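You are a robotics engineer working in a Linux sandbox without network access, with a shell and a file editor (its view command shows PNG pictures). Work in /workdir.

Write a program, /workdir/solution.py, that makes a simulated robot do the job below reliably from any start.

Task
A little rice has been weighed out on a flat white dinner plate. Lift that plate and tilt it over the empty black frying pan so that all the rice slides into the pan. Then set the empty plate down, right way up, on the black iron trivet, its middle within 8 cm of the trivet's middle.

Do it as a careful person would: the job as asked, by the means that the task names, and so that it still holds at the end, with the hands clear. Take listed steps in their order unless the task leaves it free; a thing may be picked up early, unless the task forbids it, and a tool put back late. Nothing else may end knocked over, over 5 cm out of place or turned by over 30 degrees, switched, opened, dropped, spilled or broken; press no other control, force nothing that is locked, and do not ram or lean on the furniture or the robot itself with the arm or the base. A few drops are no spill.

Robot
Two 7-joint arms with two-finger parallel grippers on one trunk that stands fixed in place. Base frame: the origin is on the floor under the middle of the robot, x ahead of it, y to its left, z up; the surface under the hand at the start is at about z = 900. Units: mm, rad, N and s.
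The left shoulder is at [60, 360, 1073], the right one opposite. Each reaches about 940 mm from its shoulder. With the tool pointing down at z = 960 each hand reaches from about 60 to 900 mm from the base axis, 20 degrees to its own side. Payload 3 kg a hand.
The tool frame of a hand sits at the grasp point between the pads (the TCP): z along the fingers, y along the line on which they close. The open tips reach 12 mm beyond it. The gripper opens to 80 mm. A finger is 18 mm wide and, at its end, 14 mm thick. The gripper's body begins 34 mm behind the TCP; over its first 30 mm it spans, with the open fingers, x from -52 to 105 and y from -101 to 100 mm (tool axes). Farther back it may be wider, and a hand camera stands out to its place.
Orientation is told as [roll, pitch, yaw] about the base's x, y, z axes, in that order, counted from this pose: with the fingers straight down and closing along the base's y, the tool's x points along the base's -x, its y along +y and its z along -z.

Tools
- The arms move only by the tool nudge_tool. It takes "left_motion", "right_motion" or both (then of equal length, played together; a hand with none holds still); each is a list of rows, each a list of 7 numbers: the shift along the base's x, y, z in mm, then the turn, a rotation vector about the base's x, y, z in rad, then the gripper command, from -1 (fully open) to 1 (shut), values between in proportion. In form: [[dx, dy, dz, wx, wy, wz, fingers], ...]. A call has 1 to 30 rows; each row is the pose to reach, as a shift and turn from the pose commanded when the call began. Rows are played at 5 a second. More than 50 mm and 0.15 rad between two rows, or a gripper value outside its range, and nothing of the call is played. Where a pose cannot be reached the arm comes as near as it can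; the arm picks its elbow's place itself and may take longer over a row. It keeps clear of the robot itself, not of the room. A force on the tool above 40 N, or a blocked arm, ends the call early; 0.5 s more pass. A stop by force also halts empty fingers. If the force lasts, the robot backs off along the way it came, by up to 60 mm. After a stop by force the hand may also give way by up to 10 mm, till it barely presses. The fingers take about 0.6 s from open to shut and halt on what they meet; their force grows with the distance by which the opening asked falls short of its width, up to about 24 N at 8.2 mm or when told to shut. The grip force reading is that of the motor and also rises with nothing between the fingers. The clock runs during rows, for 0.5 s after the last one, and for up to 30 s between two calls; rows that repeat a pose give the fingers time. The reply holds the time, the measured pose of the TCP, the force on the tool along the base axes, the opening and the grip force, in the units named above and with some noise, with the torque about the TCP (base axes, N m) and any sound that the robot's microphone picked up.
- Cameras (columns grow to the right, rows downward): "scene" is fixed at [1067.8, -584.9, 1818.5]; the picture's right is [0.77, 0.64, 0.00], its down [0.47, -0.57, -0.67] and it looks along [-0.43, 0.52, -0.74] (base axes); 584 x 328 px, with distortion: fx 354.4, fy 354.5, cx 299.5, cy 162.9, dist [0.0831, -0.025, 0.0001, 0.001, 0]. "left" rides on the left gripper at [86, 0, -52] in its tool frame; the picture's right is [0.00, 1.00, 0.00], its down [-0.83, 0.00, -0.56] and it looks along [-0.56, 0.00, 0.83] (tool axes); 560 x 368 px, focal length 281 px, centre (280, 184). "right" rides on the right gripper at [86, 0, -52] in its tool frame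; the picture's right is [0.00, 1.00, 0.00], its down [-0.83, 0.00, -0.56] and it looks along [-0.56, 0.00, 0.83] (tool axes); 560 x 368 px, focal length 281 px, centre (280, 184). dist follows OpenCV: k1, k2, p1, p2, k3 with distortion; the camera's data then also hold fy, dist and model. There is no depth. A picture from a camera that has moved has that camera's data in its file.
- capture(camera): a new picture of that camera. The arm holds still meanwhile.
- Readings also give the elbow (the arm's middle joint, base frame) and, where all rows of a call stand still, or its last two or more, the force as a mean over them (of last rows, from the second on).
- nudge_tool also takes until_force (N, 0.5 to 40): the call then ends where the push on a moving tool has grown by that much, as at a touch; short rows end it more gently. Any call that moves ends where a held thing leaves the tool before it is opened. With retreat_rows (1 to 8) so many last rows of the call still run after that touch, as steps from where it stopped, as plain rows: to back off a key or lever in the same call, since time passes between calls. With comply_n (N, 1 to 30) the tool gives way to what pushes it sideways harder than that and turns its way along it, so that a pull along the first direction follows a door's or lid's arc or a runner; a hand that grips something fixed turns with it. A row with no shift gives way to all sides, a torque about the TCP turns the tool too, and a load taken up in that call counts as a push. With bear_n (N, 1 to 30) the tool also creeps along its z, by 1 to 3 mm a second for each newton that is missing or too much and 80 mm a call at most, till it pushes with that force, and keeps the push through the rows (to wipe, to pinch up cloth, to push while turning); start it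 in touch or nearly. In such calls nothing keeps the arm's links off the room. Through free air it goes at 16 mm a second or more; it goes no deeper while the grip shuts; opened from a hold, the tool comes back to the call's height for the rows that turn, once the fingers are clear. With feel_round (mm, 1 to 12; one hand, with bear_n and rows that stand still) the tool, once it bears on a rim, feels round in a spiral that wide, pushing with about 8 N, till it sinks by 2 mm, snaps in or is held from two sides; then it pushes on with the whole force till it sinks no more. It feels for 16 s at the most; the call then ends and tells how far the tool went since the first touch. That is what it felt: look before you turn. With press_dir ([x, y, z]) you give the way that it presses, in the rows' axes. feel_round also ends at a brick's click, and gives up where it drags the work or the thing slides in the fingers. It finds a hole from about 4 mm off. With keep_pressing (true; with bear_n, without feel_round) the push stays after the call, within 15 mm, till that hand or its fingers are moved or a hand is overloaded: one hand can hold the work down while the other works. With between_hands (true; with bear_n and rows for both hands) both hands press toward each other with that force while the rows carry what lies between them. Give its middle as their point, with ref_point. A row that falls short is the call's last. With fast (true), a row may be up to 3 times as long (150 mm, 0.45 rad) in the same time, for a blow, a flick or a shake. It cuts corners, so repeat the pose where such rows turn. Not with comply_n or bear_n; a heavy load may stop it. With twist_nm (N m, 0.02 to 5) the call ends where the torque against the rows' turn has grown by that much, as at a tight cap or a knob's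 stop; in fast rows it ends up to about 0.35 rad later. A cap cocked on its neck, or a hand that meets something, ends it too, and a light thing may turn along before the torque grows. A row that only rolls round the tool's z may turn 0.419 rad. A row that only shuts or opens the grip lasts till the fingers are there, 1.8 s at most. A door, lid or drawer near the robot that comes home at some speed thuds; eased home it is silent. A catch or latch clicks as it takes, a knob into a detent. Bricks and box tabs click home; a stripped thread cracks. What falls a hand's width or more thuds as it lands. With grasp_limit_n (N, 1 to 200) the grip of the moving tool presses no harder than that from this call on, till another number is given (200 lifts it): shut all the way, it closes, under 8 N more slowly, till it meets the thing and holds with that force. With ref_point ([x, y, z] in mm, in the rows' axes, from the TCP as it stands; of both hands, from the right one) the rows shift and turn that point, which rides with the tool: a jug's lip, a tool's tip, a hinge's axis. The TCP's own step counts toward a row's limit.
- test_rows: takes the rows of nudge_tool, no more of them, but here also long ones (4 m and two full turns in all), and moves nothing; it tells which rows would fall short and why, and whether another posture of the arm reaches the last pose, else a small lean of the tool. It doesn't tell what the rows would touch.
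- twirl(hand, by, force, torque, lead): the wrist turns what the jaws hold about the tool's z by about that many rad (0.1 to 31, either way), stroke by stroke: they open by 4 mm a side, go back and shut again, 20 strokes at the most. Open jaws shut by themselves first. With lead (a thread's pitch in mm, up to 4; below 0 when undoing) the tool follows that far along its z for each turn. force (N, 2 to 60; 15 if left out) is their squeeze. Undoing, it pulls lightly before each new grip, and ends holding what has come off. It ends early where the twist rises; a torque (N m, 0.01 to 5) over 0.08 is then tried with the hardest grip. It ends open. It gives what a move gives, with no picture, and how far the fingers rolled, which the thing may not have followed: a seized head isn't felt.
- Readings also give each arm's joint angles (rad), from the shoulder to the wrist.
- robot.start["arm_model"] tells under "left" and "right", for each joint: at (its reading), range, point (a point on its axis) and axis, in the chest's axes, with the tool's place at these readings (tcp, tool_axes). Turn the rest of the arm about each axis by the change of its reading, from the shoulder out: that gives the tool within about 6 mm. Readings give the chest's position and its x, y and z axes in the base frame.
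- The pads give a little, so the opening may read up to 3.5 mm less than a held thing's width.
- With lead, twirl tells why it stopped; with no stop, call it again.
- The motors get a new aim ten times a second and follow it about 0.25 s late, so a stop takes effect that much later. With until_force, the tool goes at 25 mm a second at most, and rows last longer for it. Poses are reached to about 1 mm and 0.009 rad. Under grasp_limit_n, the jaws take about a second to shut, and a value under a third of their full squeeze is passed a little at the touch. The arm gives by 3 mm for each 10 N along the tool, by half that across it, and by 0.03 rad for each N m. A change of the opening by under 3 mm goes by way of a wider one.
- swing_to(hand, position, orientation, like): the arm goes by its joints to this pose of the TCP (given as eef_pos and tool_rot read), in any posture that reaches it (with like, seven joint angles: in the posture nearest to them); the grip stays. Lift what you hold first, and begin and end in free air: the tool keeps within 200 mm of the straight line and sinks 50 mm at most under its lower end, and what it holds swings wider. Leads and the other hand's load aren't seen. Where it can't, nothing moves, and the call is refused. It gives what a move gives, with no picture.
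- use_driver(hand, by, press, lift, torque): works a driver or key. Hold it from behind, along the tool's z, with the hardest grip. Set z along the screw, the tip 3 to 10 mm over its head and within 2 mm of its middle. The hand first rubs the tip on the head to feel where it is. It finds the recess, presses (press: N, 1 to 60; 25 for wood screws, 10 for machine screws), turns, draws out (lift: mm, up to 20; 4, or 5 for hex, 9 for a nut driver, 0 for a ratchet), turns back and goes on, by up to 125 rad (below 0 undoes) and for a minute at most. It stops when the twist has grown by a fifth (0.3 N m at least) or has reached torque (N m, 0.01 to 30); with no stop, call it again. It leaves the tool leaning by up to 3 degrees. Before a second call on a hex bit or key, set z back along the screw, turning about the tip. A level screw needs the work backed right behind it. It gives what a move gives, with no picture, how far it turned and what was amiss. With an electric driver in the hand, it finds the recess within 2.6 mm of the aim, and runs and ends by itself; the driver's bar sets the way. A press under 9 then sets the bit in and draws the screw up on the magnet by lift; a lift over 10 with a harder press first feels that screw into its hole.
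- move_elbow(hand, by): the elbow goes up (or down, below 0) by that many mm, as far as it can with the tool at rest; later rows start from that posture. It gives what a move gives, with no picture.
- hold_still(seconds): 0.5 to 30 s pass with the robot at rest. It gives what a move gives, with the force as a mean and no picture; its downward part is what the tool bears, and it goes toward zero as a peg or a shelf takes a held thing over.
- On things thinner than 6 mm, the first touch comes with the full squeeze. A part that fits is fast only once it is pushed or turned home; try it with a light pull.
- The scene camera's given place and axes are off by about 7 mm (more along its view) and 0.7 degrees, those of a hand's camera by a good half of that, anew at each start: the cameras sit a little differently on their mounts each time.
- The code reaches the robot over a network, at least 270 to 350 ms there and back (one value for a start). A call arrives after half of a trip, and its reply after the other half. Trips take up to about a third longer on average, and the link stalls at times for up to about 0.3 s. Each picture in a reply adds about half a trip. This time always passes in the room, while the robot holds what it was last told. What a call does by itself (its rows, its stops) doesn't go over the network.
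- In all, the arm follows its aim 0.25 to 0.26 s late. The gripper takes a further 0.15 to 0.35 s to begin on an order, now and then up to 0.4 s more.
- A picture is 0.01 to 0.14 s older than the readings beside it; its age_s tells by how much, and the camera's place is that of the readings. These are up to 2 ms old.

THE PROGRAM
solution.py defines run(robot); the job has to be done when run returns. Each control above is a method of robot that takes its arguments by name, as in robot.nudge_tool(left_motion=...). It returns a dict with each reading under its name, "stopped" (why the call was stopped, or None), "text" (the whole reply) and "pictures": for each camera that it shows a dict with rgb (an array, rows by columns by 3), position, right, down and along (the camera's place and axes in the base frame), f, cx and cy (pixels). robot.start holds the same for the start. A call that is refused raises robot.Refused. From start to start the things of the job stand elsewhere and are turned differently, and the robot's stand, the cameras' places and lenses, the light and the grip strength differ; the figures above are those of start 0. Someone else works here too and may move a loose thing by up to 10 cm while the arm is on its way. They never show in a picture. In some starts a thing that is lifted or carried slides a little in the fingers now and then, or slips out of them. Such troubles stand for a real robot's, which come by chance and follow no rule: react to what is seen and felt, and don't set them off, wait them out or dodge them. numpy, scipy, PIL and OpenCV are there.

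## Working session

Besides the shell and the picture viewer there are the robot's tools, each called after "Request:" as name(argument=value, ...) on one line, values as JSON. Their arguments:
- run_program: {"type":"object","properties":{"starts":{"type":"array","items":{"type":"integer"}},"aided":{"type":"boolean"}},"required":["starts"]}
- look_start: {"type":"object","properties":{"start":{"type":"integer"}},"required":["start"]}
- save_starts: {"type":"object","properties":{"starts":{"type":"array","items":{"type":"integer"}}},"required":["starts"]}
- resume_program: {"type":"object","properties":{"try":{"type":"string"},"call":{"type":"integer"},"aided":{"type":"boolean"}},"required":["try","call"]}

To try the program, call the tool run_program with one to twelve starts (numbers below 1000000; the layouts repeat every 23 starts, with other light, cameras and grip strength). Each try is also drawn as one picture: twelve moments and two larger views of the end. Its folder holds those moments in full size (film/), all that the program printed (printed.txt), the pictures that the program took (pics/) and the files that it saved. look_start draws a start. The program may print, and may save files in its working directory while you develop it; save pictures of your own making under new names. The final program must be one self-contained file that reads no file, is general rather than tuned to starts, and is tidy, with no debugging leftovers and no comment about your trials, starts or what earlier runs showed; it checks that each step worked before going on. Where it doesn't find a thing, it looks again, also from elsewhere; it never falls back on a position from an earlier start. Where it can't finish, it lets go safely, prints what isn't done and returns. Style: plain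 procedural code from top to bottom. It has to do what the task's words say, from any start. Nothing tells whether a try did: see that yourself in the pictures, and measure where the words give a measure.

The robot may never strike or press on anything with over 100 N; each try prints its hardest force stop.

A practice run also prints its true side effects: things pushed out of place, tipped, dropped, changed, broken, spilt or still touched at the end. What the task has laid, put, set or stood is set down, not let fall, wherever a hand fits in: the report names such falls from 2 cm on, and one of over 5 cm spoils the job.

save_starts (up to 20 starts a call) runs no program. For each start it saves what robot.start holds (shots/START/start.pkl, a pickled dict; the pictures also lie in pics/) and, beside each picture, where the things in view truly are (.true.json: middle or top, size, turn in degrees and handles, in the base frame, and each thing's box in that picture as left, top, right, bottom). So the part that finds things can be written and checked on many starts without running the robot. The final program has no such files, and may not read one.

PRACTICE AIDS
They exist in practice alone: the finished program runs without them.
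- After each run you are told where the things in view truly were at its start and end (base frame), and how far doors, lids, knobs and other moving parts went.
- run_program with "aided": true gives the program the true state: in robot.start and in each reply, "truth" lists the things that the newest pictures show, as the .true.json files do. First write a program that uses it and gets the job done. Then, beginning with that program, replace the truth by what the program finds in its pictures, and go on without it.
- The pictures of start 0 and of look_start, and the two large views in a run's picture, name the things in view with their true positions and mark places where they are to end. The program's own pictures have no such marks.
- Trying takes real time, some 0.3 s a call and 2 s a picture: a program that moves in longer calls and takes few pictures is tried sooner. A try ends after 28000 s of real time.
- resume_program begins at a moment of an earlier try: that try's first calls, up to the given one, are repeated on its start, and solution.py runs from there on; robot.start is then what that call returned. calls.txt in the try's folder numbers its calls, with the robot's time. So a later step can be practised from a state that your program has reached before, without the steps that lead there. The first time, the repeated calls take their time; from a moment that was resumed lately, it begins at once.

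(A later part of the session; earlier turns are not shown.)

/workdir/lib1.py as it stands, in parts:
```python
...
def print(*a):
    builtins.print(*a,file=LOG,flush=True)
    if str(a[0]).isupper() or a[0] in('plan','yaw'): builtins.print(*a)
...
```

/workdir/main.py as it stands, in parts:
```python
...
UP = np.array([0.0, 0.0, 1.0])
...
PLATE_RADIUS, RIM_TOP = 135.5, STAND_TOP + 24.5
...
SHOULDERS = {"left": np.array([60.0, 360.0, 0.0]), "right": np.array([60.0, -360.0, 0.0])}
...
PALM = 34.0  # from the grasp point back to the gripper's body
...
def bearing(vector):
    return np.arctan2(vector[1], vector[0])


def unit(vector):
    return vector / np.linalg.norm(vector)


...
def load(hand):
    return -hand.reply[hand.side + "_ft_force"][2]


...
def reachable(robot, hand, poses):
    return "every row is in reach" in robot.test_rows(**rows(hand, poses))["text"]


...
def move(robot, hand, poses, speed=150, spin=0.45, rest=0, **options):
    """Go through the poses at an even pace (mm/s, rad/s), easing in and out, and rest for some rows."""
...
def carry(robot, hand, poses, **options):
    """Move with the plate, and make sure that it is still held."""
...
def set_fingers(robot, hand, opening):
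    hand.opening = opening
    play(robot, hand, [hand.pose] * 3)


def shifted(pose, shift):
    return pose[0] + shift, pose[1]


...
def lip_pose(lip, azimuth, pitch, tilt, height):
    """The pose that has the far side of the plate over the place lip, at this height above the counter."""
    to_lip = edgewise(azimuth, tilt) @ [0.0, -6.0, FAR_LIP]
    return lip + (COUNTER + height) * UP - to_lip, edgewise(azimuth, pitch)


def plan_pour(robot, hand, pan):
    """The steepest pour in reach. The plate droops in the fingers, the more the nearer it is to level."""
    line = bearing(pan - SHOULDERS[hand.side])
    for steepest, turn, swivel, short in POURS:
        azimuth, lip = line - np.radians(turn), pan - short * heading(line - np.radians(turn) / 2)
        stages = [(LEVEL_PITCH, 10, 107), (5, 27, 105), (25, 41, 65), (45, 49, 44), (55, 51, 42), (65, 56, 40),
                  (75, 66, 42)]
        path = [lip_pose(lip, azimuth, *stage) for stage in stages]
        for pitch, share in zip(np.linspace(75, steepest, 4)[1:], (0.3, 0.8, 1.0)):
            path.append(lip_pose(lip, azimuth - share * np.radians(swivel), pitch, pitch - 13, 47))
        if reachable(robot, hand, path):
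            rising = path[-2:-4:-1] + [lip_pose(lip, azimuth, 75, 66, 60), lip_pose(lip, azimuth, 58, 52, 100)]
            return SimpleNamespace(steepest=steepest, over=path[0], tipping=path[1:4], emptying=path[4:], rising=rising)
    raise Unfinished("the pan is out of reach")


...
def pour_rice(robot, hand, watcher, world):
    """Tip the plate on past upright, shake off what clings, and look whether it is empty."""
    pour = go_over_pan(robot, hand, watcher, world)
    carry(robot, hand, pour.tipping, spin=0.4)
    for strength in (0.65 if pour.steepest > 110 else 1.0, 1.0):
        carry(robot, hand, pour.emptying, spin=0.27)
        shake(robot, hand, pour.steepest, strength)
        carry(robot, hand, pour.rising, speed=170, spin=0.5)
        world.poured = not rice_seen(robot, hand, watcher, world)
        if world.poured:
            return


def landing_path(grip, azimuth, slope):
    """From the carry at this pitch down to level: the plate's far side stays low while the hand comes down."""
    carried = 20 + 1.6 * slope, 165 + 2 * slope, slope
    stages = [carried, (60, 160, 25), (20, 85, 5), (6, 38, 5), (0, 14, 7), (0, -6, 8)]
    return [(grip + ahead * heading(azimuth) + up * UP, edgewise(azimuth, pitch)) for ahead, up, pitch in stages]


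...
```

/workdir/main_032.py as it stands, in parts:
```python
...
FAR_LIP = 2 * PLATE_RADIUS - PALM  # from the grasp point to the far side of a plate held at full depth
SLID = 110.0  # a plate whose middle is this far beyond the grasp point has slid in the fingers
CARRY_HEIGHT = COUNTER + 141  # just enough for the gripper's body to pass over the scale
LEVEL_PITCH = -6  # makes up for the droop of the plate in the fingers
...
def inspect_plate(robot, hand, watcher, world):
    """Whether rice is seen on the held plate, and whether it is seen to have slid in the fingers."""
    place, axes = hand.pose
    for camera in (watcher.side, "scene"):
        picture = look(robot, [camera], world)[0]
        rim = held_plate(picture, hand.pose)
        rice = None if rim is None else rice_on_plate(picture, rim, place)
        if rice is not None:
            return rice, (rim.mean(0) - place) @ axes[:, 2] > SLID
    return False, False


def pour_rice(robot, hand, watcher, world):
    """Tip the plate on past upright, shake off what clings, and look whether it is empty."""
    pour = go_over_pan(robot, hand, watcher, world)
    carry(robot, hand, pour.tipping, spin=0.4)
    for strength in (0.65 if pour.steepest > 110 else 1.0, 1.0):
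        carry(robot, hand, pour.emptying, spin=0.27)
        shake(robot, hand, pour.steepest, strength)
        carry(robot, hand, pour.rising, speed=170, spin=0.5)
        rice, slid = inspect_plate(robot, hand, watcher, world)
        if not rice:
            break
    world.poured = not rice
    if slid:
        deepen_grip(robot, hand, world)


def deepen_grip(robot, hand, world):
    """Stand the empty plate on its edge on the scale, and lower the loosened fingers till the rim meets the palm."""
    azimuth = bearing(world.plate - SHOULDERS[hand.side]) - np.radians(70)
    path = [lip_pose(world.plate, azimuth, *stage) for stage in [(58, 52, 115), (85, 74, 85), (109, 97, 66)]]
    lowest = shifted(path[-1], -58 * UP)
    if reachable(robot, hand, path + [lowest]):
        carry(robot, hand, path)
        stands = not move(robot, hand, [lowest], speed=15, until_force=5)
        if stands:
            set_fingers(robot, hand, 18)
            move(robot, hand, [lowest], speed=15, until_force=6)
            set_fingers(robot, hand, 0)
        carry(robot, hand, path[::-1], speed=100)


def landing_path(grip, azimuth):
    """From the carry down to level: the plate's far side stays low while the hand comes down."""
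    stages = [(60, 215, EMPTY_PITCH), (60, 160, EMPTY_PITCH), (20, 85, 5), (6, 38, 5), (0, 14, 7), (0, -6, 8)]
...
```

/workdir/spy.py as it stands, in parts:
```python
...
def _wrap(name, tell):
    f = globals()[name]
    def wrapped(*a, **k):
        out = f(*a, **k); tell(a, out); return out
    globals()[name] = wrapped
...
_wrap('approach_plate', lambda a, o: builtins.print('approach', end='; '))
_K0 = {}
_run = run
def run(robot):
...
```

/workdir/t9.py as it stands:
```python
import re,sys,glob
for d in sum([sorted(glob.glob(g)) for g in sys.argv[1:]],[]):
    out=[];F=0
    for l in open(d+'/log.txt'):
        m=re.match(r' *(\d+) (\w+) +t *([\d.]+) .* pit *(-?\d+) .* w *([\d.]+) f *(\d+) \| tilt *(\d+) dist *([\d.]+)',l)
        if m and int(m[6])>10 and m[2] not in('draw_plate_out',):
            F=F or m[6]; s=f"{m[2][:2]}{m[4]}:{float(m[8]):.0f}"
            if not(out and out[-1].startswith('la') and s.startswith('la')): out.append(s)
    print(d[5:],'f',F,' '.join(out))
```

```bash
cd /workdir && python3 t9.py 'runs/033_*'; cut -c1-220 runs/033_start122/log.txt | grep -v "find\|lying\|edge " | sed -n 10,45p; grep -h LANDING runs/033_*/log.txt | sort | uniq -c
```

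```text
033_start122 f 20 gr4:101 ta-3:109 ta-6:110 go-6:109 go-6:112 po45:113 po106:114 po122:120 sh122:121 po58:138 se55:728
033_start125 f 21 gr4:100 ta-2:109 ta-5:109 go-5:109 go-5:110 po45:111 po122:111 po122:112 sh122:114 po58:115 se52:115 se40:115 la5:116 se7:118 se7:118
033_start140 f 43 gr4:101 ta-3:101 ta-6:101 go-6:101 go-6:101 po45:102 po121:102 po122:102 sh122:102 po58:102 se52:102 se52:102 la5:102 se7:103 se7:103 se8:103 se8:103 se8:103 se8:103
033_start141 f 44 gr4:104 ta-2:108 ta-6:108 go-6:107 go-6:108 po45:107 po122:108 po122:108 sh122:108 po58:116 se52:126 se40:126 la5:126 se7:127 se7:127
033_start142 f 25 gr4:100 ta-3:100 ta-6:100 go-6:101 go-6:101 po45:103 po114:102 po122:102 sh122:103 po58:104 se52:104 se52:104 se52:104 la5:104 se7:105 se8:105
033_start143 f 35 gr4:101 ta-3:101 ta-6:100 go-6:100 go-6:101 po45:100 po122:101 po122:101 sh122:101 po58:101 se52:101 se25:102 la5:102 se7:102 se8:102 se8:102 se8:102 se8:101 se8:102
033_start144 f 28 gr4:100 ta-3:100 ta-6:100 go-6:101 go-6:100 po45:101 po122:100 po122:101 sh122:101 po58:103 se52:103 se40:103 la5:103 se7:104 se7:104
033_start145 f 25 gr4:102 ta-3:107 ta-6:106 go-6:107 go-6:107 po45:108 po102:108 po122:108 sh122:109 po58:108 se52:108 se52:109 la5:110 se7:110 se7:110
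033_start146 f 20 gr4:100 ta-2:108 ta-5:108 go-5:108 go-5:109 go-5:109 go-5:109 po45:109 po122:111 po122:110 sh122:114 po58:115 se52:115 se40:115 la5:116 se7:118 se7:118 se7:118 se7:118 se7:118 se7:118
033_start147 f 43 gr4:101 ta-3:101 ta-6:101 go-6:102 go-6:101 po45:101 po122:102 po122:101 sh122:102 po58:102 se52:103 se40:103 la5:103 se7:103 se8:102
033_start148 f 36 gr4:99 ta-3:101 ta-6:101 go-6:101 go-6:101 po45:101 po122:106 po122:105 sh122:106 po58:106 se52:113 se40:113 la5:113 se7:113 se7:113
033_start149 f 21 gr4:99 ta-3:108 ta-5:108 go-5:108 go-5:108 po45:109 po122:110 po122:110 sh122:112 po58:112 se52:112 se52:112 la5:113 se7:114 se7:114 se7:114 se7:114 se7:114 se8:114 la52:116 se8:119 se8:119
 13 grip_deep        t 27.2 [594. 221. 942.] pit  12 Fz  0.1 T-0.01 w17.6 f  0 | tilt  0 dist 116.0 side -4
 14 grip_deep        t 28.6 [595. 219. 936.] pit   3 Fz  0.2 T-0.00 w17.6 f  0 | tilt  0 dist 113.4 side -5
 15 grip_deep        t 30.9 [605. 208. 934.] pit   3 Fz -0.8 T-0.04 w17.6 f  0 | tilt  0 dist 100.8 side -4 stopped in row 6 (left hand): the force on the tool changed by as much as was asked; the commanded pose now li
 16 grip_deep        t 32.7 [605. 209. 934.] pit   4 Fz  0.0 T-0.44 w 8.3 f 20 | tilt  2 dist 101.4 side -4
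 17 take_plate       t 35.4 [606. 209. 973.] pit  -3 Fz -6.5 T-0.65 w10.4 f 21 | tilt 10 dist 109.0 side -4
 18 take_plate       t 38.0 [ 605.  209. 1039.] pit  -6 Fz -6.3 T-0.66 w11.1 f 21 | tilt  9 dist 109.5 side -3
      HELD (9, 106)
      test: left hand would fall short: row 8, 9, 10 (row 8: the arm is stretched; short by 28.0 mm and 0.175 rad; no clear posture reaches the last pose from here; it does
      test: left hand would fall short: row 8, 9, 10 (row 8: the arm is stretched; short by 31.0 mm and 0.209 rad; another posture of the arm reaches the last pose)
      test: left hand would fall short: row 8, 9, 10 (row 8: the arm is stretched; short by 9.0 mm and 0.052 rad; another posture of the arm reaches the last pose)
      test: left hand would fall short: row 8, 9 (row 8: the arm is stretched; short by 5.0 mm and 0.035 rad; another posture of the arm reaches the last pose)
 25 go_over_pan      t 43.5 [ 565.   79. 1040.] pit  -6 Fz -7.8 T-0.67 w11.3 f 21 | tilt  9 dist 108.9 side -3
      HELD (9, 108)
 27 go_over_pan      t 47.4 [ 525.  -52. 1042.] pit  -6 Fz -6.7 T-0.65 w13.2 f 22 | tilt 14 dist 111.6 side -4
      HELD (14, 108)
 29 pour_rice        t 52.3 [ 503. -123. 1118.] pit  45 Fz -7.5 T-0.36 w 8.1 f 21 | tilt 51 dist 113.4 side -3
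 30 pour_rice        t 60.3 [ 448. -276. 1183.] pit 106 Fz -6.9 T 0.12 w 2.9 f 21 | tilt 93 dist 113.7 side -3
 31 pour_rice        t 63.3 [ 384. -288. 1172.] pit 122 Fz -5.1 T 0.28 w 2.4 f 21 | tilt108 dist 119.8 side -1
 32 shake            t 65.8 [ 384. -287. 1173.] pit 122 Fz -5.4 T 0.35 w 2.7 f 21 | tilt107 dist 121.1 side -3
 33 pour_rice        t 70.9 [ 500. -132. 1182.] pit  58 Fz -6.5 T-0.25 w 3.3 f 20 | tilt 67 dist 137.5 side -2
      HELD (68, 136)
      RICE False
 35 set_on_trivet    t 74.1 [ 566.   12. 1192.] pit  55 Fz  0.6 T 0.11 w 0.0 f 16 | tilt153 dist 728.3 side154 stopped in row 8 (left hand): the held thing left the tool; the commanded pose is now the measured one
 36 withdraw         t 76.2 [ 565.   11. 1193.] pit  55 Fz  0.3 T-0.03 w18.2 f  0 | tilt180 dist66712.3 side17392 heard: crash
 37 withdraw         t 78.4 [ 559.   39. 1235.] pit  55 Fz -0.3 T-0.02 w18.2 f  0 | tilt180 dist66759.7 side17270
 39 withdraw         t 80.8 [ 557.   53. 1336.] pit  55 Fz  0.1 T 0.02 w18.2 f  0 | tilt180 dist66856.6 side17271
 40 measure_plate    t 83.7 [ 476.  209. 1192.] pit  45 Fz -0.2 T 0.01 w79.9 f  0 | tilt180 dist66763.4 side25668
 44 measure_plate    t 87.5 [ 448.  181. 1190.] pit  45 Fz -0.2 T 0.04 w79.9 f  0 | tilt180 dist66747.2 side25689
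 48 measure_plate    t 91.2 [ 420.  153. 1191.] pit  45 Fz  0.4 T-0.03 w79.9 f  0 | tilt180 dist66732.2 side25649
 52 measure_plate    t 95.0 [ 391.  124. 1191.] pit  45 Fz  0.4 T-0.03 w79.9 f  0 | tilt180 dist66717.4 side25548
      2       LANDING -44 slope 40 edge -124
      2       LANDING -45 slope 40 edge -130
      2       LANDING -45 slope 40 edge -131
      2       LANDING -45 slope 40 edge -143
      1       LANDING -45 slope 40 edge -144
      3       LANDING -45 slope 52 edge -136
      5       LANDING -45 slope 52 edge -137
      1       LANDING -45 slope 52 edge -144
      2       LANDING -45 slope 52 edge -145
      2       LANDING -46 slope 40 edge -134
      2       LANDING 15 slope 25 edge -142
```

View /workdir/runs/033_start122/film.png

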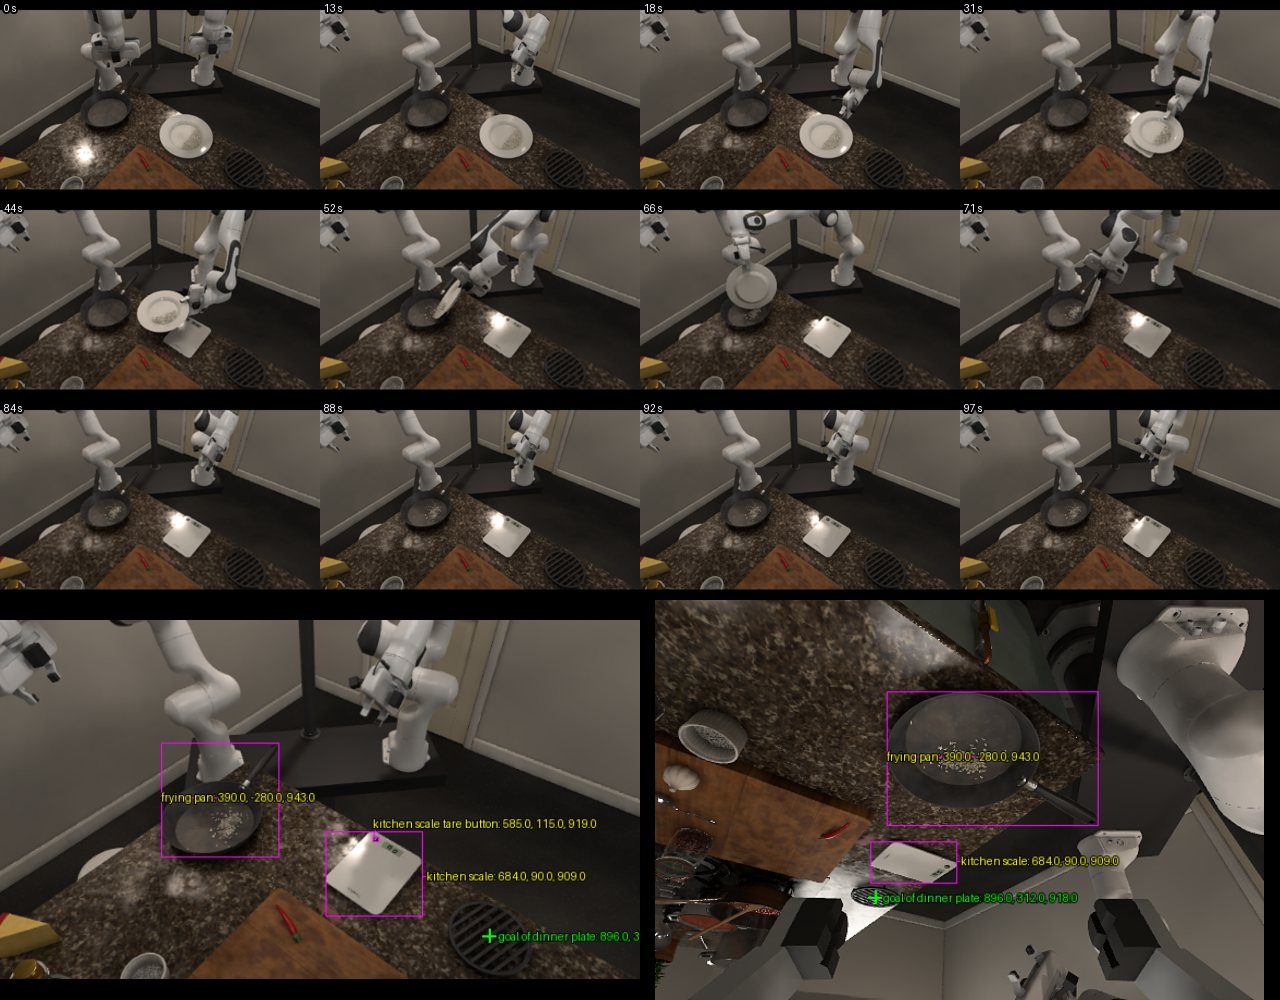

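```bash
cd /workdir && cp main.py main_033.py && cp main_032.py main.py && python3 - <<'EOF'
s=open('main.py').read()
def rep(a,b):
    global s
    assert s.count(a)==1,(a,s.count(a))
    s=s.replace(a,b)
rep('''SLID = 110.0  # a plate whose middle is this far beyond the grasp point has slid in the fingers
''','''SAFE_SLIDE = 0.6  # how far the plate may have slid out of the fingers, for each newton of their grip
''')
rep('''        if reachable(robot, hand, path):
            rising = path[-2:-4:-1] + [lip_pose(lip, azimuth, 75, 66, 60), lip_pose(lip, azimuth, 58, 52, 100)]
''','''        rising = path[-2:-4:-1] + [lip_pose(lip, azimuth, 73, 65, 100)]
        if reachable(robot, hand, path + rising):
''')
rep('''    """Whether rice is seen on the held plate, and whether it is seen to have slid in the fingers."""''',
'''    """Whether rice is seen on the held plate, and how far the plate has slid out of the fingers."""''')
rep('''            return rice, (rim.mean(0) - place) @ axes[:, 2] > SLID
    return False, False
''','''            return rice, (rim.mean(0) - place) @ axes[:, 2] - (PLATE_RADIUS - PALM)
    return False, 0.0
''')
rep('''    for strength in (0.65 if pour.steepest > 110 else 1.0, 1.0):
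        carry(robot, hand, pour.emptying, spin=0.27)
''','''    for way, strength in ((pour.emptying, 0.65 if pour.steepest > 110 else 1.0), (pour.emptying[2:], 1.0)):
        carry(robot, hand, way, spin=0.27)
''')
rep("rice, slid = inspect_plate","rice, slide = inspect_plate")
rep('''    if slid:
        deepen_grip''','''    if slide > SAFE_SLIDE * hand.reply[hand.side + "_gripper_force"]:
        deepen_grip''')
a=s.index('def deepen_grip'); b=s.index('def landing_path')
s=s[:a]+'''def deepen_grip(robot, hand, world):
    """Stand the empty plate on its edge on the scale, and lower the loosened fingers till the rim meets the palm."""
    lip = world.plate + 45 * world.inward
    azimuth = bearing(lip - SHOULDERS[hand.side]) - np.radians(80)
    path = [lip_pose(lip, azimuth, 80, 71, 100), lip_pose(lip, azimuth, 108, 96, 66)]
    lowest = shifted(path[-1], -70 * UP)
    if reachable(robot, hand, path + [lowest]):
        carry(robot, hand, path, speed=130)
        stands = not move(robot, hand, [lowest], speed=15, until_force=5)
        if stands:
            set_fingers(robot, hand, 18)
            move(robot, hand, [lowest], speed=15, until_force=6)
            set_fingers(robot, hand, 0)
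        carry(robot, hand, path[1:], speed=80)


'''+s[b:]
open('main.py','w').write(s)
t=open('spy.py').read()
t=t.replace("_K0 = {}\n","_wrap('deepen_grip', lambda a, o: builtins.print('DEEPEN', end='; '))\n_K0 = {}\n")
open('spy.py','w').write(t)
EOF
awk 'length>120' main.py; cat main.py spy.py > solution.py; python3 -c "import ast;ast.parse(open('solution.py').read())"; wc -l main.py; cat x4.py; sed -n 1,200p runs/033_start122/calls.txt | cut -c1-80 | sed -n 15,36p
```

```text
803 main.py

def run(robot):
    robot = _Spy(robot)
    hand = SimpleNamespace(side='left', pose=measured_pose(robot.start, 'left'), opening=0, reply=robot.start)
    world = SimpleNamespace(plate=np.array([640., 172, 0]), trims={})
    for _ in range(2):
        deepen_grip(robot, hand, world); capture(robot, 'right')
        carry(robot, hand, [(hand.pose[0], edgewise(azimuth_of(hand), 25))])
15 30.9 s nudge_tool
16 32.7 s nudge_tool
17 35.4 s nudge_tool
18 38.0 s nudge_tool
19 38.4 s capture
20 39.1 s test_rows
21 39.5 s test_rows
22 39.8 s test_rows
23 40.2 s test_rows
24 40.5 s test_rows
25 43.5 s nudge_tool
26 43.9 s capture
27 47.4 s nudge_tool
28 47.8 s capture
29 52.3 s nudge_tool
30 60.3 s nudge_tool
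31 63.3 s nudge_tool
32 65.8 s nudge_tool
33 70.9 s nudge_tool
34 71.2 s capture
35 74.1 s nudge_tool
36 76.2 s nudge_tool
```

Request:
run_program(starts=[122,125,141,143,146,129], aided=true)

```text
start 122: the program ran to its end; ended at 216 s after 109 calls; force stops 0; side effects: none; picture: runs/034_start122/film.png
truly, at the start (base frame, mm): dinner plate middle [699.0, 79.0, 930.0], turned -135.0 degrees; frying pan middle [390.0, -280.0, 943.0], turned 143.0 degrees; trivet top [896.0, 312.0, 918.0], turned 116.0 degrees; kitchen scale middle [686.0, 92.0, 909.0], turned -135.0 degrees
truly, at the end (base frame, mm): dinner plate middle [900.0, 294.0, 930.0], turned 175.0 degrees; frying pan middle [390.0, -280.0, 943.0], turned 143.0 degrees; trivet top [896.0, 312.0, 918.0], turned 116.0 degrees; trivet middle [896.0, 312.0, 909.0], turned 116.0 degrees; kitchen scale tare button middle [586.0, 114.0, 919.0], slid to -0.0 (shut 0.0, open 2.0); kitchen scale middle [686.0, 92.0, 909.0], turned -135.0 degrees
truly, parts that move: kitchen scale tare button slides from 0 (shut) to 2 (open) mm: -0 at the start, -0 to -0 on the way, -0 at the end; left crockery cupboard door turns from 0 (shut) to 108 (open) degrees: 0 at the start, 0 to 0 on the way, 0 at the end
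approach; pour 122; rice True; rice True; Taking the plate anew: the plate slipped out of the fingers.
approach; pour 76; rice True; rice True; Not done: some rice seems to cling to the plate still.

start 125: the program ran to its end; ended at 102 s after 47 calls; force stops 0; side effects: none; picture: runs/034_start125/film.png
truly, at the start (base frame, mm): dinner plate middle [734.0, 115.0, 930.0], turned -135.0 degrees; frying pan middle [614.0, -246.0, 943.0], turned -45.0 degrees; trivet top [919.0, 325.0, 918.0], turned -131.0 degrees; chilli middle [856.0, -106.0, 939.0], turned 25.0 degrees
truly, at the end (base frame, mm): dinner plate middle [915.0, 316.0, 930.0], turned -142.0 degrees; frying pan middle [614.0, -246.0, 943.0], turned -45.0 degrees; trivet top [919.0, 325.0, 918.0], turned -131.0 degrees; kitchen scale middle [721.0, 127.0, 909.0], turned -135.0 degrees
truly, parts that move: kitchen scale tare button slides from 0 (shut) to 2 (open) mm: -0 at the start, -0 to -0 on the way, -0 at the end; left crockery cupboard door turns from 0 (shut) to 108 (open) degrees: 0 at the start, 0 to 0 on the way, 0 at the end
approach; pour 122; rice False; Done.

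start 141: the program ran to its end; ended at 99 s after 47 calls; force stops 0; side effects: none; picture: runs/034_start141/film.png
truly, at the start (base frame, mm): dinner plate middle [663.0, 115.0, 930.0], turned -135.0 degrees; frying pan middle [426.0, -225.0, 943.0], turned -136.0 degrees; trivet top [900.0, 390.0, 918.0], turned 127.0 degrees; kitchen scale middle [651.0, 127.0, 909.0], turned -135.0 degrees
truly, at the end (base frame, mm): dinner plate middle [906.0, 378.0, 930.0], turned -135.0 degrees; frying pan middle [426.0, -225.0, 943.0], turned -136.0 degrees; trivet top [900.0, 390.0, 918.0], turned 127.0 degrees; trivet middle [900.0, 390.0, 909.0], turned 127.0 degrees; kitchen scale middle [651.0, 127.0, 909.0], turned -135.0 degrees
truly, parts that move: kitchen scale tare button slides from 0 (shut) to 2 (open) mm: -0 at the start, -0 to -0 on the way, -0 at the end; left crockery cupboard door turns from 0 (shut) to 108 (open) degrees: 0 at the start, 0 to 0 on the way, 0 at the end
approach; pour 122; rice False; Done.

start 143: the program ran to its end; ended at 108 s after 55 calls; force stops 0; side effects: none; picture: runs/034_start143/film.png
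truly, at the start (base frame, mm): dinner plate middle [588.0, 150.0, 930.0], turned -90.0 degrees; frying pan middle [739.0, -326.0, 943.0], turned -6.0 degrees; trivet top [532.0, 426.0, 918.0], turned -102.0 degrees; kitchen scale middle [570.0, 150.0, 909.0], turned -90.0 degrees; trivet middle [532.0, 426.0, 909.0], turned -102.0 degrees
truly, at the end (base frame, mm): dinner plate middle [526.0, 430.0, 930.0], turned -75.0 degrees; frying pan middle [739.0, -326.0, 943.0], turned -6.0 degrees; trivet top [532.0, 426.0, 918.0], turned -102.0 degrees; trivet middle [532.0, 426.0, 909.0], turned -102.0 degrees; kitchen scale tare button middle [484.0, 95.0, 919.0], slid to -0.0 (shut 0.0, open 2.0); kitchen scale middle [570.0, 150.0, 909.0], turned -90.0 degrees
truly, parts that move: kitchen scale tare button slides from 0 (shut) to 2 (open) mm: -0 at the start, -0 to -0 on the way, -0 at the end; left crockery cupboard door turns from 0 (shut) to 108 (open) degrees: 0 at the start, 0 to 0 on the way, 0 at the end
approach; pour 122; rice None; rice False; Done.

start 146: the program ran to its end; ended at 131 s after 60 calls; force stops 0; side effects: none; picture: runs/034_start146/film.png
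truly, at the start (base frame, mm): dinner plate middle [699.0, 150.0, 930.0], turned -135.0 degrees; frying pan middle [528.0, -230.0, 943.0], turned -32.0 degrees; trivet top [937.0, 421.0, 918.0], turned 91.0 degrees; chilli middle [820.0, -71.0, 939.0], turned 25.0 degrees; kitchen scale tare button middle [586.0, 185.0, 919.0], slid to -0.0 (shut 0.0, open 2.0)
truly, at the end (base frame, mm): dinner plate middle [919.0, 421.0, 930.0], turned -135.0 degrees; frying pan middle [528.0, -230.0, 943.0], turned -32.0 degrees; trivet top [937.0, 421.0, 918.0], turned 91.0 degrees; trivet middle [937.0, 421.0, 909.0], turned 91.0 degrees; kitchen scale middle [686.0, 163.0, 909.0], turned -135.0 degrees
truly, parts that move: kitchen scale tare button slides from 0 (shut) to 2 (open) mm: -0 at the start, -0 to -0 on the way, -0 at the end; left crockery cupboard door turns from 0 (shut) to 108 (open) degrees: 0 at the start, 0 to 0 on the way, 0 at the end
approach; pour 122; rice False; DEEPEN; Done.

start 129: the program ran to its end; ended at 122 s after 53 calls; force stops 0; side effects: none; picture: runs/034_start129/film.png
truly, at the start (base frame, mm): dinner plate middle [663.0, 115.0, 930.0], turned -135.0 degrees; frying pan middle [502.0, -247.0, 943.0], turned -33.0 degrees; trivet top [897.0, 322.0, 918.0], turned -145.0 degrees
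truly, at the end (base frame, mm): dinner plate middle [868.0, 341.0, 930.0], turned -135.0 degrees; frying pan middle [502.0, -247.0, 943.0], turned -33.0 degrees; trivet top [897.0, 322.0, 918.0], turned -145.0 degrees; trivet middle [897.0, 322.0, 909.0], turned -145.0 degrees; kitchen scale middle [651.0, 127.0, 909.0], turned -135.0 degrees
truly, parts that move: kitchen scale tare button slides from 0 (shut) to 2 (open) mm: -0 at the start, -0 to -0 on the way, -0 at the end; left crockery cupboard door turns from 0 (shut) to 108 (open) degrees: 0 at the start, 0 to 0 on the way, 0 at the end
approach; pour 122; rice True; rice True; Not done: some rice seems to cling to the plate still.
```

```bash
cd /workdir && python3 t9.py 'runs/034_*'; cut -c1-200 runs/034_start122/log.txt | grep -v "find\|lying\|edge " | sed -n 14,75p; cat t6.py; python3 t6.py 'runs/034_*/rice*.pkl'
```

```text
034_start122 f 21 gr4:101 ta-2:108 ta-5:108 go-5:108 go-5:108 po45:110 po106:110 po122:115 sh122:118 po73:118 po122:118 po122:118 sh122:124 po73:126 de108:126 de108:126 de108:104 de108:318 gr2:106 ta-3:108 ta-5:109 go-5:108 go-5:109 po45:110 po76:110 sh76:111 po73:111 po76:111 sh76:116 po73:115 se35:118 se25:118 la5:119 se7:120 se7:120
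034_start125 f 21 gr4:101 ta-2:109 ta-5:110 go-5:108 go-5:108 po45:110 po122:111 po122:111 sh122:112 po73:112 se35:113 se25:113 la5:114 se7:115 se8:116
034_start129 f 44 gr4:101 ta-3:102 ta-6:101 go-6:101 go-6:101 po45:102 po122:102 po122:102 sh122:102 po73:102 po122:102 sh122:102 po73:102 se35:102 se25:101 la5:101 se7:102 se7:102 se8:101 se8:102
034_start141 f 44 gr4:100 ta-3:101 ta-6:100 go-6:107 go-6:107 po45:107 po122:107 po122:107 sh122:113 po73:117 se35:117 se25:116 la5:117 se7:116 se7:116
034_start143 f 35 gr4:100 ta-3:100 ta-6:101 go-6:100 go-6:101 po45:101 po122:101 po122:101 sh122:101 po73:102 se35:101 se25:101 la5:102 se8:101 se8:101 se7:101 se8:101
034_start146 f 20 gr4:99 ta-2:108 ta-5:107 go-5:108 go-5:107 go-5:107 go-5:108 po45:109 po122:110 po122:110 sh122:113 po73:114 de108:114 de108:113 de108:101 de108:101 se35:107 se25:108 la6:108 se8:110 se8:110
 17 take_plate       t 35.4 [606. 208. 972.] pit  -2 Fz -6.5 T-0.66 w10.8 f 21 | tilt 11 dist 108.4 side -3
 18 take_plate       t 38.1 [ 606.  209. 1039.] pit  -5 Fz -7.2 T-0.65 w11.0 f 21 | tilt  9 dist 108.4 side -4
      HELD (9, 106)
      test: left hand would fall short: row 8, 9, 10, 11, 12, 13 (row 8: the arm is stretched; short by 28.0 mm and 0.175 rad; another posture of the arm reaches the last p
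      test: left hand would fall short: row 8, 9, 10, 11, 12, 13 (row 8: the arm is stretched; short by 31.0 mm and 0.209 rad; another posture of the arm reaches the last p
      test: left hand would fall short: row 8, 9, 10, 11, 12 (row 8: the arm is stretched; short by 9.0 mm and 0.052 rad; another posture of the arm reaches the last pose)
      test: left hand would fall short: row 8, 9, 11, 12 (row 8: the arm is stretched; short by 5.0 mm and 0.035 rad; another posture of the arm reaches the last pose)
 25 go_over_pan      t 43.7 [ 566.   78. 1040.] pit  -5 Fz -5.6 T-0.68 w11.4 f 21 | tilt  9 dist 108.4 side -4
      HELD (10, 108)
 27 go_over_pan      t 47.6 [ 525.  -52. 1041.] pit  -5 Fz -6.1 T-0.66 w11.5 f 21 | tilt 10 dist 108.5 side -4
      HELD (10, 107)
 29 pour_rice        t 52.5 [ 502. -124. 1119.] pit  45 Fz -5.1 T-0.39 w 7.8 f 21 | tilt 50 dist 109.7 side -3
 30 pour_rice        t 59.4 [ 448. -276. 1183.] pit 106 Fz -6.5 T 0.11 w 3.4 f 21 | tilt 92 dist 110.3 side -3
 31 pour_rice        t 62.2 [ 383. -288. 1172.] pit 122 Fz -6.3 T 0.31 w 2.8 f 21 | tilt108 dist 115.1 side -2
 32 shake            t 64.6 [ 384. -288. 1174.] pit 122 Fz -5.5 T 0.32 w 3.1 f 21 | tilt107 dist 117.6 side -2
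 33 pour_rice        t 69.1 [ 486. -176. 1211.] pit  73 Fz -6.1 T-0.21 w 2.8 f 20 | tilt 65 dist 118.0 side -3
      HELD (65, 117)
      RICE True
 35 pour_rice        t 77.0 [ 383. -288. 1172.] pit 122 Fz -5.4 T 0.30 w 2.8 f 21 | tilt108 dist 118.0 side -2
 36 pour_rice        t 78.2 [ 383. -288. 1172.] pit 122 Fz -5.7 T 0.29 w 2.8 f 21 | tilt108 dist 117.8 side -2
 37 shake            t 81.4 [ 384. -287. 1173.] pit 122 Fz -6.4 T 0.35 w 2.2 f 21 | tilt108 dist 123.5 side -8
 38 pour_rice        t 86.6 [ 486. -176. 1212.] pit  73 Fz -7.0 T-0.27 w 1.7 f 21 | tilt 65 dist 126.3 side -7
      HELD (65, 124)
      RICE True
 41 deepen_grip      t 94.0 [ 703.   86. 1202.] pit 108 Fz -6.4 T 0.17 w 1.7 f 21 | tilt 94 dist 126.0 side -8
 42 deepen_grip      t 97.2 [ 704.   87. 1176.] pit 108 Fz -4.8 T 0.15 w 1.7 f 21 | tilt 94 dist 126.0 side -6 stopped in row 11 (left hand): the force on the tool changed by as much as was asked; the
 43 deepen_grip      t 99.2 [ 704.   87. 1176.] pit 108 Fz -0.3 T 0.01 w18.0 f  0 | tilt 93 dist 128.1 side-12
 44 deepen_grip      t102.1 [ 703.   87. 1153.] pit 108 Fz -1.2 T 0.03 w18.0 f  0 | tilt 95 dist 103.6 side-12 stopped in row 10 (left hand): the force on the tool changed by as much as was asked; the
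 45 deepen_grip      t104.0 [ 703.   87. 1154.] pit 108 Fz  2.9 T-0.09 w 5.4 f 21 | tilt 96 dist 104.1 side-12
 46 deepen_grip      t106.8 [ 703.   88. 1202.] pit 108 Fz -0.2 T-0.01 w 0.0 f 17 | tilt  9 dist 317.8 side 26 stopped in row 8 (left hand): the held thing left the tool; the commanded pose is now the
 47 withdraw         t108.5 [ 703.   88. 1202.] pit 108 Fz -0.2 T 0.00 w17.9 f  0 | tilt  9 dist 317.8 side 26
 48 withdraw         t110.1 [ 701.   82. 1224.] pit 108 Fz  0.1 T 0.01 w17.9 f  0 | tilt  9 dist 339.8 side 26 left hand out of reach, approached as far as the arm can: row 4 (row 4: the arm is stretc
      test: left hand would fall short: row 1 (row 1: the arm is stretched; short by 99.0 mm and 0.0 rad; no clear posture reaches the last pose from here; it does with the
 50 withdraw         t117.1 [ 702.  226. 1234.] pit 108 Fz -0.5 T-0.04 w17.9 f  0 | tilt  9 dist 309.6 side -4
 51 withdraw         t119.1 [ 704.  238. 1318.] pit 108 Fz  0.0 T-0.05 w17.9 f  0 | tilt  9 dist 393.6 side -3 left hand out of reach, approached as far as the arm can: row 5 (row 5: the arm is stretc
 52 measure_plate    t123.8 [ 477.  209. 1189.] pit  45 Fz -0.1 T 0.00 w80.2 f  0 | tilt  9 dist 354.2 side-191
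 56 approach_plate   t129.3 [603. 357. 926.] pit  12 Fz  0.6 T-0.01 w16.2 f  0 | tilt  9 dist 156.3 side  3
 59 draw_plate_out   t133.2 [629. 331. 918.] pit  12 Fz  1.5 T 0.00 w16.4 f  0 | tilt 10 dist 119.2 side  4 stopped in row 9 (left hand): the force on the tool changed by as much as was asked; the com
 60 draw_plate_out   t135.0 [629. 331. 919.] pit  11 Fz  4.7 T 0.38 w 6.3 f 21 | tilt 11 dist 119.0 side  4
 61 draw_plate_out   t136.1 [629. 331. 919.] pit  11 Fz  4.3 T 0.34 w 6.3 f 21 | tilt 11 dist 119.1 side  4
 62 grip_deep        t138.3 [629. 331. 919.] pit  11 Fz  1.1 T-0.00 w17.9 f  0 | tilt 10 dist 119.0 side  4
 63 grip_deep        t141.8 [636. 325. 910.] pit   3 Fz  2.4 T 0.04 w17.9 f  1 | tilt 12 dist 109.4 side  5
 64 grip_deep        t143.2 [639. 323. 910.] pit   3 Fz  2.0 T 0.01 w17.9 f  1 | tilt 12 dist 106.4 side  6 stopped in row 3 (left hand): the force on the tool changed by as much as was asked; the com
 65 grip_deep        t145.0 [638. 323. 910.] pit   2 Fz  4.6 T 0.33 w 5.6 f 21 | tilt 15 dist 105.7 side  5
 66 take_plate       t147.7 [638. 324. 949.] pit  -3 Fz -5.9 T-0.54 w 9.6 f 20 | tilt  5 dist 108.2 side  7
 67 take_plate       t150.5 [ 638.  324. 1039.] pit  -5 Fz -6.9 T-0.62 w11.8 f 21 | tilt  8 dist 108.8 side  7
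      HELD (9, 105)
      test: left hand would fall short: row 4, 5, 6, 7, 8, 9, 10, 11, 12, 13 (row 4: joint 1 at its end (1 is at the shoulder); short by 10.0 mm and 0.122 rad; another post
      test: left hand would fall short: row 4, 5, 6, 7, 8, 9, 10, 11, 12, 13 (row 4: joint 1 at its end (1 is at the shoulder); short by 10.0 mm and 0.122 rad; another post
      test: left hand would fall short: row 6, 7, 8, 9, 10, 11, 12, 13 (row 6: joint 1 at its end (1 is at the shoulder); short by 11.0 mm and 0.105 rad; another posture of
      test: left hand would fall short: row 6, 7, 8, 9, 10, 11, 12, 13 (row 6: joint 1 at its end (1 is at the shoulder); short by 6.0 mm and 0.052 rad; another posture of 
      test: left hand would fall short: row 7, 8, 9, 10, 11, 12, 13 (row 7: joint 1 at its end (1 is at the shoulder); short by 27.0 mm and 0.105 rad; another posture of th
      test: left hand would fall short: row 7, 8, 9, 10, 11, 12, 13 (row 7: joint 1 at its end (1 is at the shoulder); short by 11.0 mm and 0.052 rad; another posture of th
      test: left hand would fall short: row 4, 5, 6, 7, 8, 9, 10, 11, 12, 13 (row 4: joint 1 at its end (1 is at the shoulder); short by 4.0 mm and 0.052 rad; another postu
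      test: left hand would fall short: row 7, 8, 9, 10, 11, 12, 13 (row 7: joint 1 at its end (1 is at the shoulder); short by 27.0 mm and 0.105 rad; another posture of th
      test: left hand would fall short: row 7, 8, 9, 10, 11, 12, 13 (row 7: joint 1 at its end (1 is at the shoulder); short by 12.0 mm and 0.052 rad; another posture of th
      test: left hand would fall short: row 7, 8, 9, 10, 11, 12, 13 (row 7: joint 1 at its end (1 is at the shoulder); short by 7.0 mm and 0.035 rad; another posture of the
 80 go_over_pan      t158.6 [ 539.  147. 1040.] pit  -5 Fz -6.7 T-0.64 w11.9 f 21 | tilt  8 dist 108.5 side  7
      HELD (8, 107)
 82 go_over_pan      t162.8 [ 440.  -30. 1041.] pit  -5 Fz -5.9 T-0.63 w11.9 f 21 | tilt  9 dist 108.6 side  7
      HELD (9, 106)
 84 pour_rice        t167.6 [ 441. -104. 1118.] pit  45 Fz -6.4 T-0.39 w 7.1 f 21 | tilt 48 dist 109.6 side  6
import sys,pickle,glob,re,main
from main import *
from PIL import Image,ImageDraw
src=open('main.py').read(); a=src.index('def rice_on_plate'); b=src.index('# ---------------------------------------------------------------- moving')
code=re.sub(r'return bool\((.*)\)\n',r'return (\1),china-view,face,facing(rim)*10,seen&(spokes@unit(centre-grip)>0.7*PLATE_RADIUS)\n',src[a:b]).replace('def rice_on_plate','def dbg'); exec(code)
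tiles=[]
for f in sum([sorted(glob.glob(g)) for g in sys.argv[1:]],[]):
    pic,rim,grip=pickle.load(open(f,'rb')); out=dbg(pic,rim,grip)
    c=project(pic,rim.mean(0)); S=int(150*pic['f']/np.linalg.norm(rim.mean(0)-pic['position']))
    x,y=np.nan_to_num(c).astype(int)
    im=Image.fromarray(pic['rgb']).crop((x-S,y-S,x+S,y+S)).resize((300,300),Image.BICUBIC)
    T=Image.new('RGB',(600,300)); T.paste(im,(0,0))
    if out is None: txt='None'
    else:
        r,d,face,v,seen=out; d=d*seen
        nrm=np.cross(face[-1,0]-face[-1,240],face[-1,120]-face[-1,360]); nrm/=np.linalg.norm(nrm); ray=pic['position']-face[-1].mean(0)
        txt=f'{r} {d.max():.2f} {(d>.08).sum()} {(d>.12).sum()} cos{nrm@ray/np.linalg.norm(ray):.2f}'
        dr=ImageDraw.Draw(T); q=(project(pic,face)-[x-S,y-S]+.5)*150/S
        T.paste(im,(300,0))
        for pt in q[-1][::6]: dr.point((pt[0]+300,pt[1]),fill='lime')
        for pt in q[d>.08]: dr.point((pt[0]+300,pt[1]),fill='blue')
        for pt in q[d>.12]: dr.point((pt[0]+300,pt[1]),fill='red')
        txt+=f' {v.round(0)}'
    print(f,txt)
    ImageDraw.Draw(T).text((3,3),f[5:]+'  '+txt,fill='yellow'); tiles.append(T)
W=Image.new('RGB',(1800,300*((len(tiles)+2)//3)))
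for j,T in enumerate(tiles): W.paste(T,(600*(j%3),300*(j//3)))
W.save('m0.png')
runs/034_start122/rice_034_right.pkl True 0.09 1 0 cos0.99 [-2. -9.  4.]
runs/034_start122/rice_039_right.pkl True 0.09 1 0 cos0.99 [-2. -9.  4.]
runs/034_start122/rice_088_right.pkl True 0.09 4 0 cos1.00 [-0. -9.  4.]
runs/034_start122/rice_092_right.pkl True 0.14 32 6 cos0.99 [-2. -9.  4.]
runs/034_start125/rice_030_right.pkl False 0.07 0 0 cos0.99 [-3. -9.  4.]
runs/034_start129/rice_030_right.pkl True 0.12 6 0 cos0.96 [-1. -9.  3.]
runs/034_start129/rice_034_right.pkl True 0.12 2 1 cos0.96 [-0. -9.  3.]
runs/034_start141/rice_030_right.pkl False 0.06 0 0 cos0.98 [-3. -9.  4.]
runs/034_start143/rice_032_left.pkl None
runs/034_start143/rice_033_scene.pkl False 0.03 0 0 cos0.99 [ 4. -7.  6.]
runs/034_start146/rice_036_right.pkl False 0.06 0 0 cos0.97 [-4. -8.  4.]
```

View /workdir/m0.png

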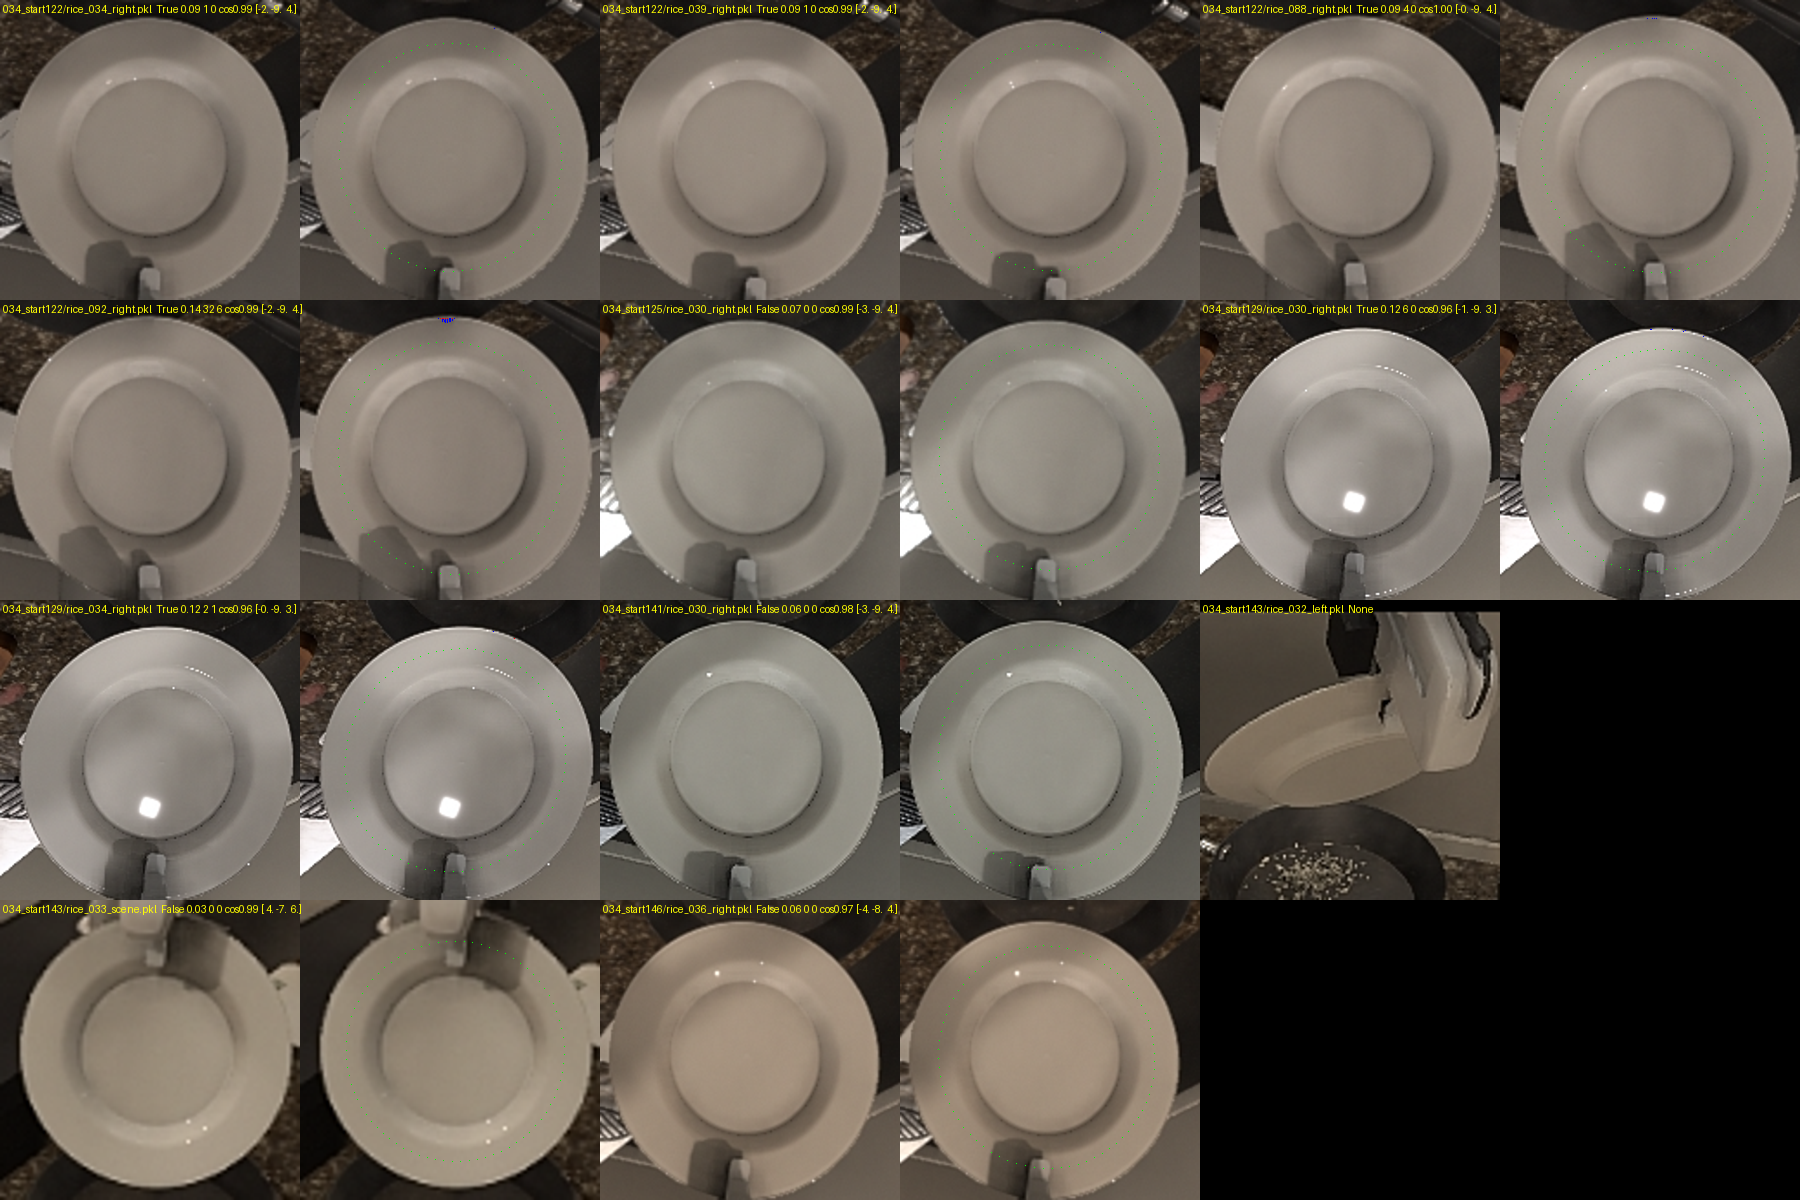

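```bash
cd /workdir && cp main.py main_034.py && cp main_033.py main.py && cat > t25.py <<'EOF'
import sys,pickle,glob,re,main
from main import *
src=open('main.py').read(); a=src.index('def rice_on_plate'); b=src.index('# ---------------------------------------------------------------- moving')
code=re.sub(r'return bool\((.*)\)\n',r'return china-view,pixel,seen&(spokes@unit(centre-grip)>0.7*PLATE_RADIUS)\n',src[a:b]).replace('def rice_on_plate','def dbg'); exec(code)
for f in sum([sorted(glob.glob(g)) for g in sys.argv[1:]],[]):
    pic,rim,grip=pickle.load(open(f,'rb')); out=dbg(pic,rim,grip)
    if out is None: continue
    d,pixel,seen=out; d=d*seen
    print(f[5:].ljust(40),f'px{pixel:.1f}',(d.max(1)[:6]*100).round().astype(int), round(d[6:].max()*100))
EOF
python3 t25.py 'runs/029_*/rice*.pkl' 'runs/033_*/rice*.pkl' 'runs/034_*/rice*.pkl' 'runs/028_*/rice*.pkl' 'runs/027_*/rice*.pkl' 2>&1 | tail -70
```

```text
029_start120/rice_032_scene.pkl          px3.9 [4 3 1 2 2 2] 2
029_start122/rice_033_right.pkl          px2.1 [5 4 3 3 2 2] 2
029_start125/rice_029_right.pkl          px1.9 [5 4 3 1 1 1] 1
029_start126/rice_029_right.pkl          px2.1 [3 5 5 4 3 2] 1
029_start129/rice_029_right.pkl          px2.0 [14 10  8  5  4  4] 6
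029_start129/rice_034_right.pkl          px2.0 [4 2 2 2 1 1] 1
029_start135/rice_031_right.pkl          px2.1 [21 18 14 10  7  5] 4
029_start135/rice_036_right.pkl          px2.1 [3 2 1 2 2 2] 2
033_start122/rice_034_right.pkl          px2.2 [7 5 5 4 3 2] 2
033_start125/rice_030_right.pkl          px1.9 [5 3 3 2 2 2] 1
033_start140/rice_030_right.pkl          px2.0 [4 4 4 3 3 3] 3
033_start141/rice_030_right.pkl          px2.0 [3 2 2 1 1 1] 1
033_start142/rice_031_right.pkl          px2.0 [3 2 2 1 1 1] 4
033_start143/rice_033_scene.pkl          px3.5 [4 1 1 1 1 1] 1
033_start144/rice_030_right.pkl          px2.0 [3 3 2 1 2 2] 3
033_start145/rice_035_right.pkl          px2.1 [6 4 4 3 2 2] 2
033_start146/rice_036_right.pkl          px2.0 [6 5 3 2 1 1] 1
033_start147/rice_030_right.pkl          px2.0 [5 3 2 2 2 2] 2
033_start148/rice_030_right.pkl          px2.0 [3 2 1 1 1 1] 1
033_start149/rice_030_right.pkl          px2.0 [4 3 1 1 1 1] 1
034_start122/rice_034_right.pkl          px2.0 [9 3 2 2 2 1] 2
034_start122/rice_039_right.pkl          px2.0 [9 4 3 3 3 2] 3
034_start122/rice_088_right.pkl          px2.0 [9 6 5 4 3 2] 3
034_start122/rice_092_right.pkl          px2.0 [14 12 11 10  8  7] 7
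034_start125/rice_030_right.pkl          px1.8 [7 5 5 5 4 4] 4
034_start129/rice_030_right.pkl          px1.8 [12  9  4  3  2  2] 2
034_start129/rice_034_right.pkl          px1.8 [12  7  3  2  2  2] 2
034_start141/rice_030_right.pkl          px1.9 [6 3 3 3 2 2] 2
034_start143/rice_033_scene.pkl          px3.3 [3 2 1 1 0 0] 1
034_start146/rice_036_right.pkl          px1.9 [6 4 4 4 4 3] 3
Traceback (most recent call last):
  File "/workdir/t25.py", line 6, in <module>
    pic,rim,grip=pickle.load(open(f,'rb')); out=dbg(pic,rim,grip)
    ^^^^^^^^^^^^
ValueError: not enough values to unpack (expected 3, got 2)
```

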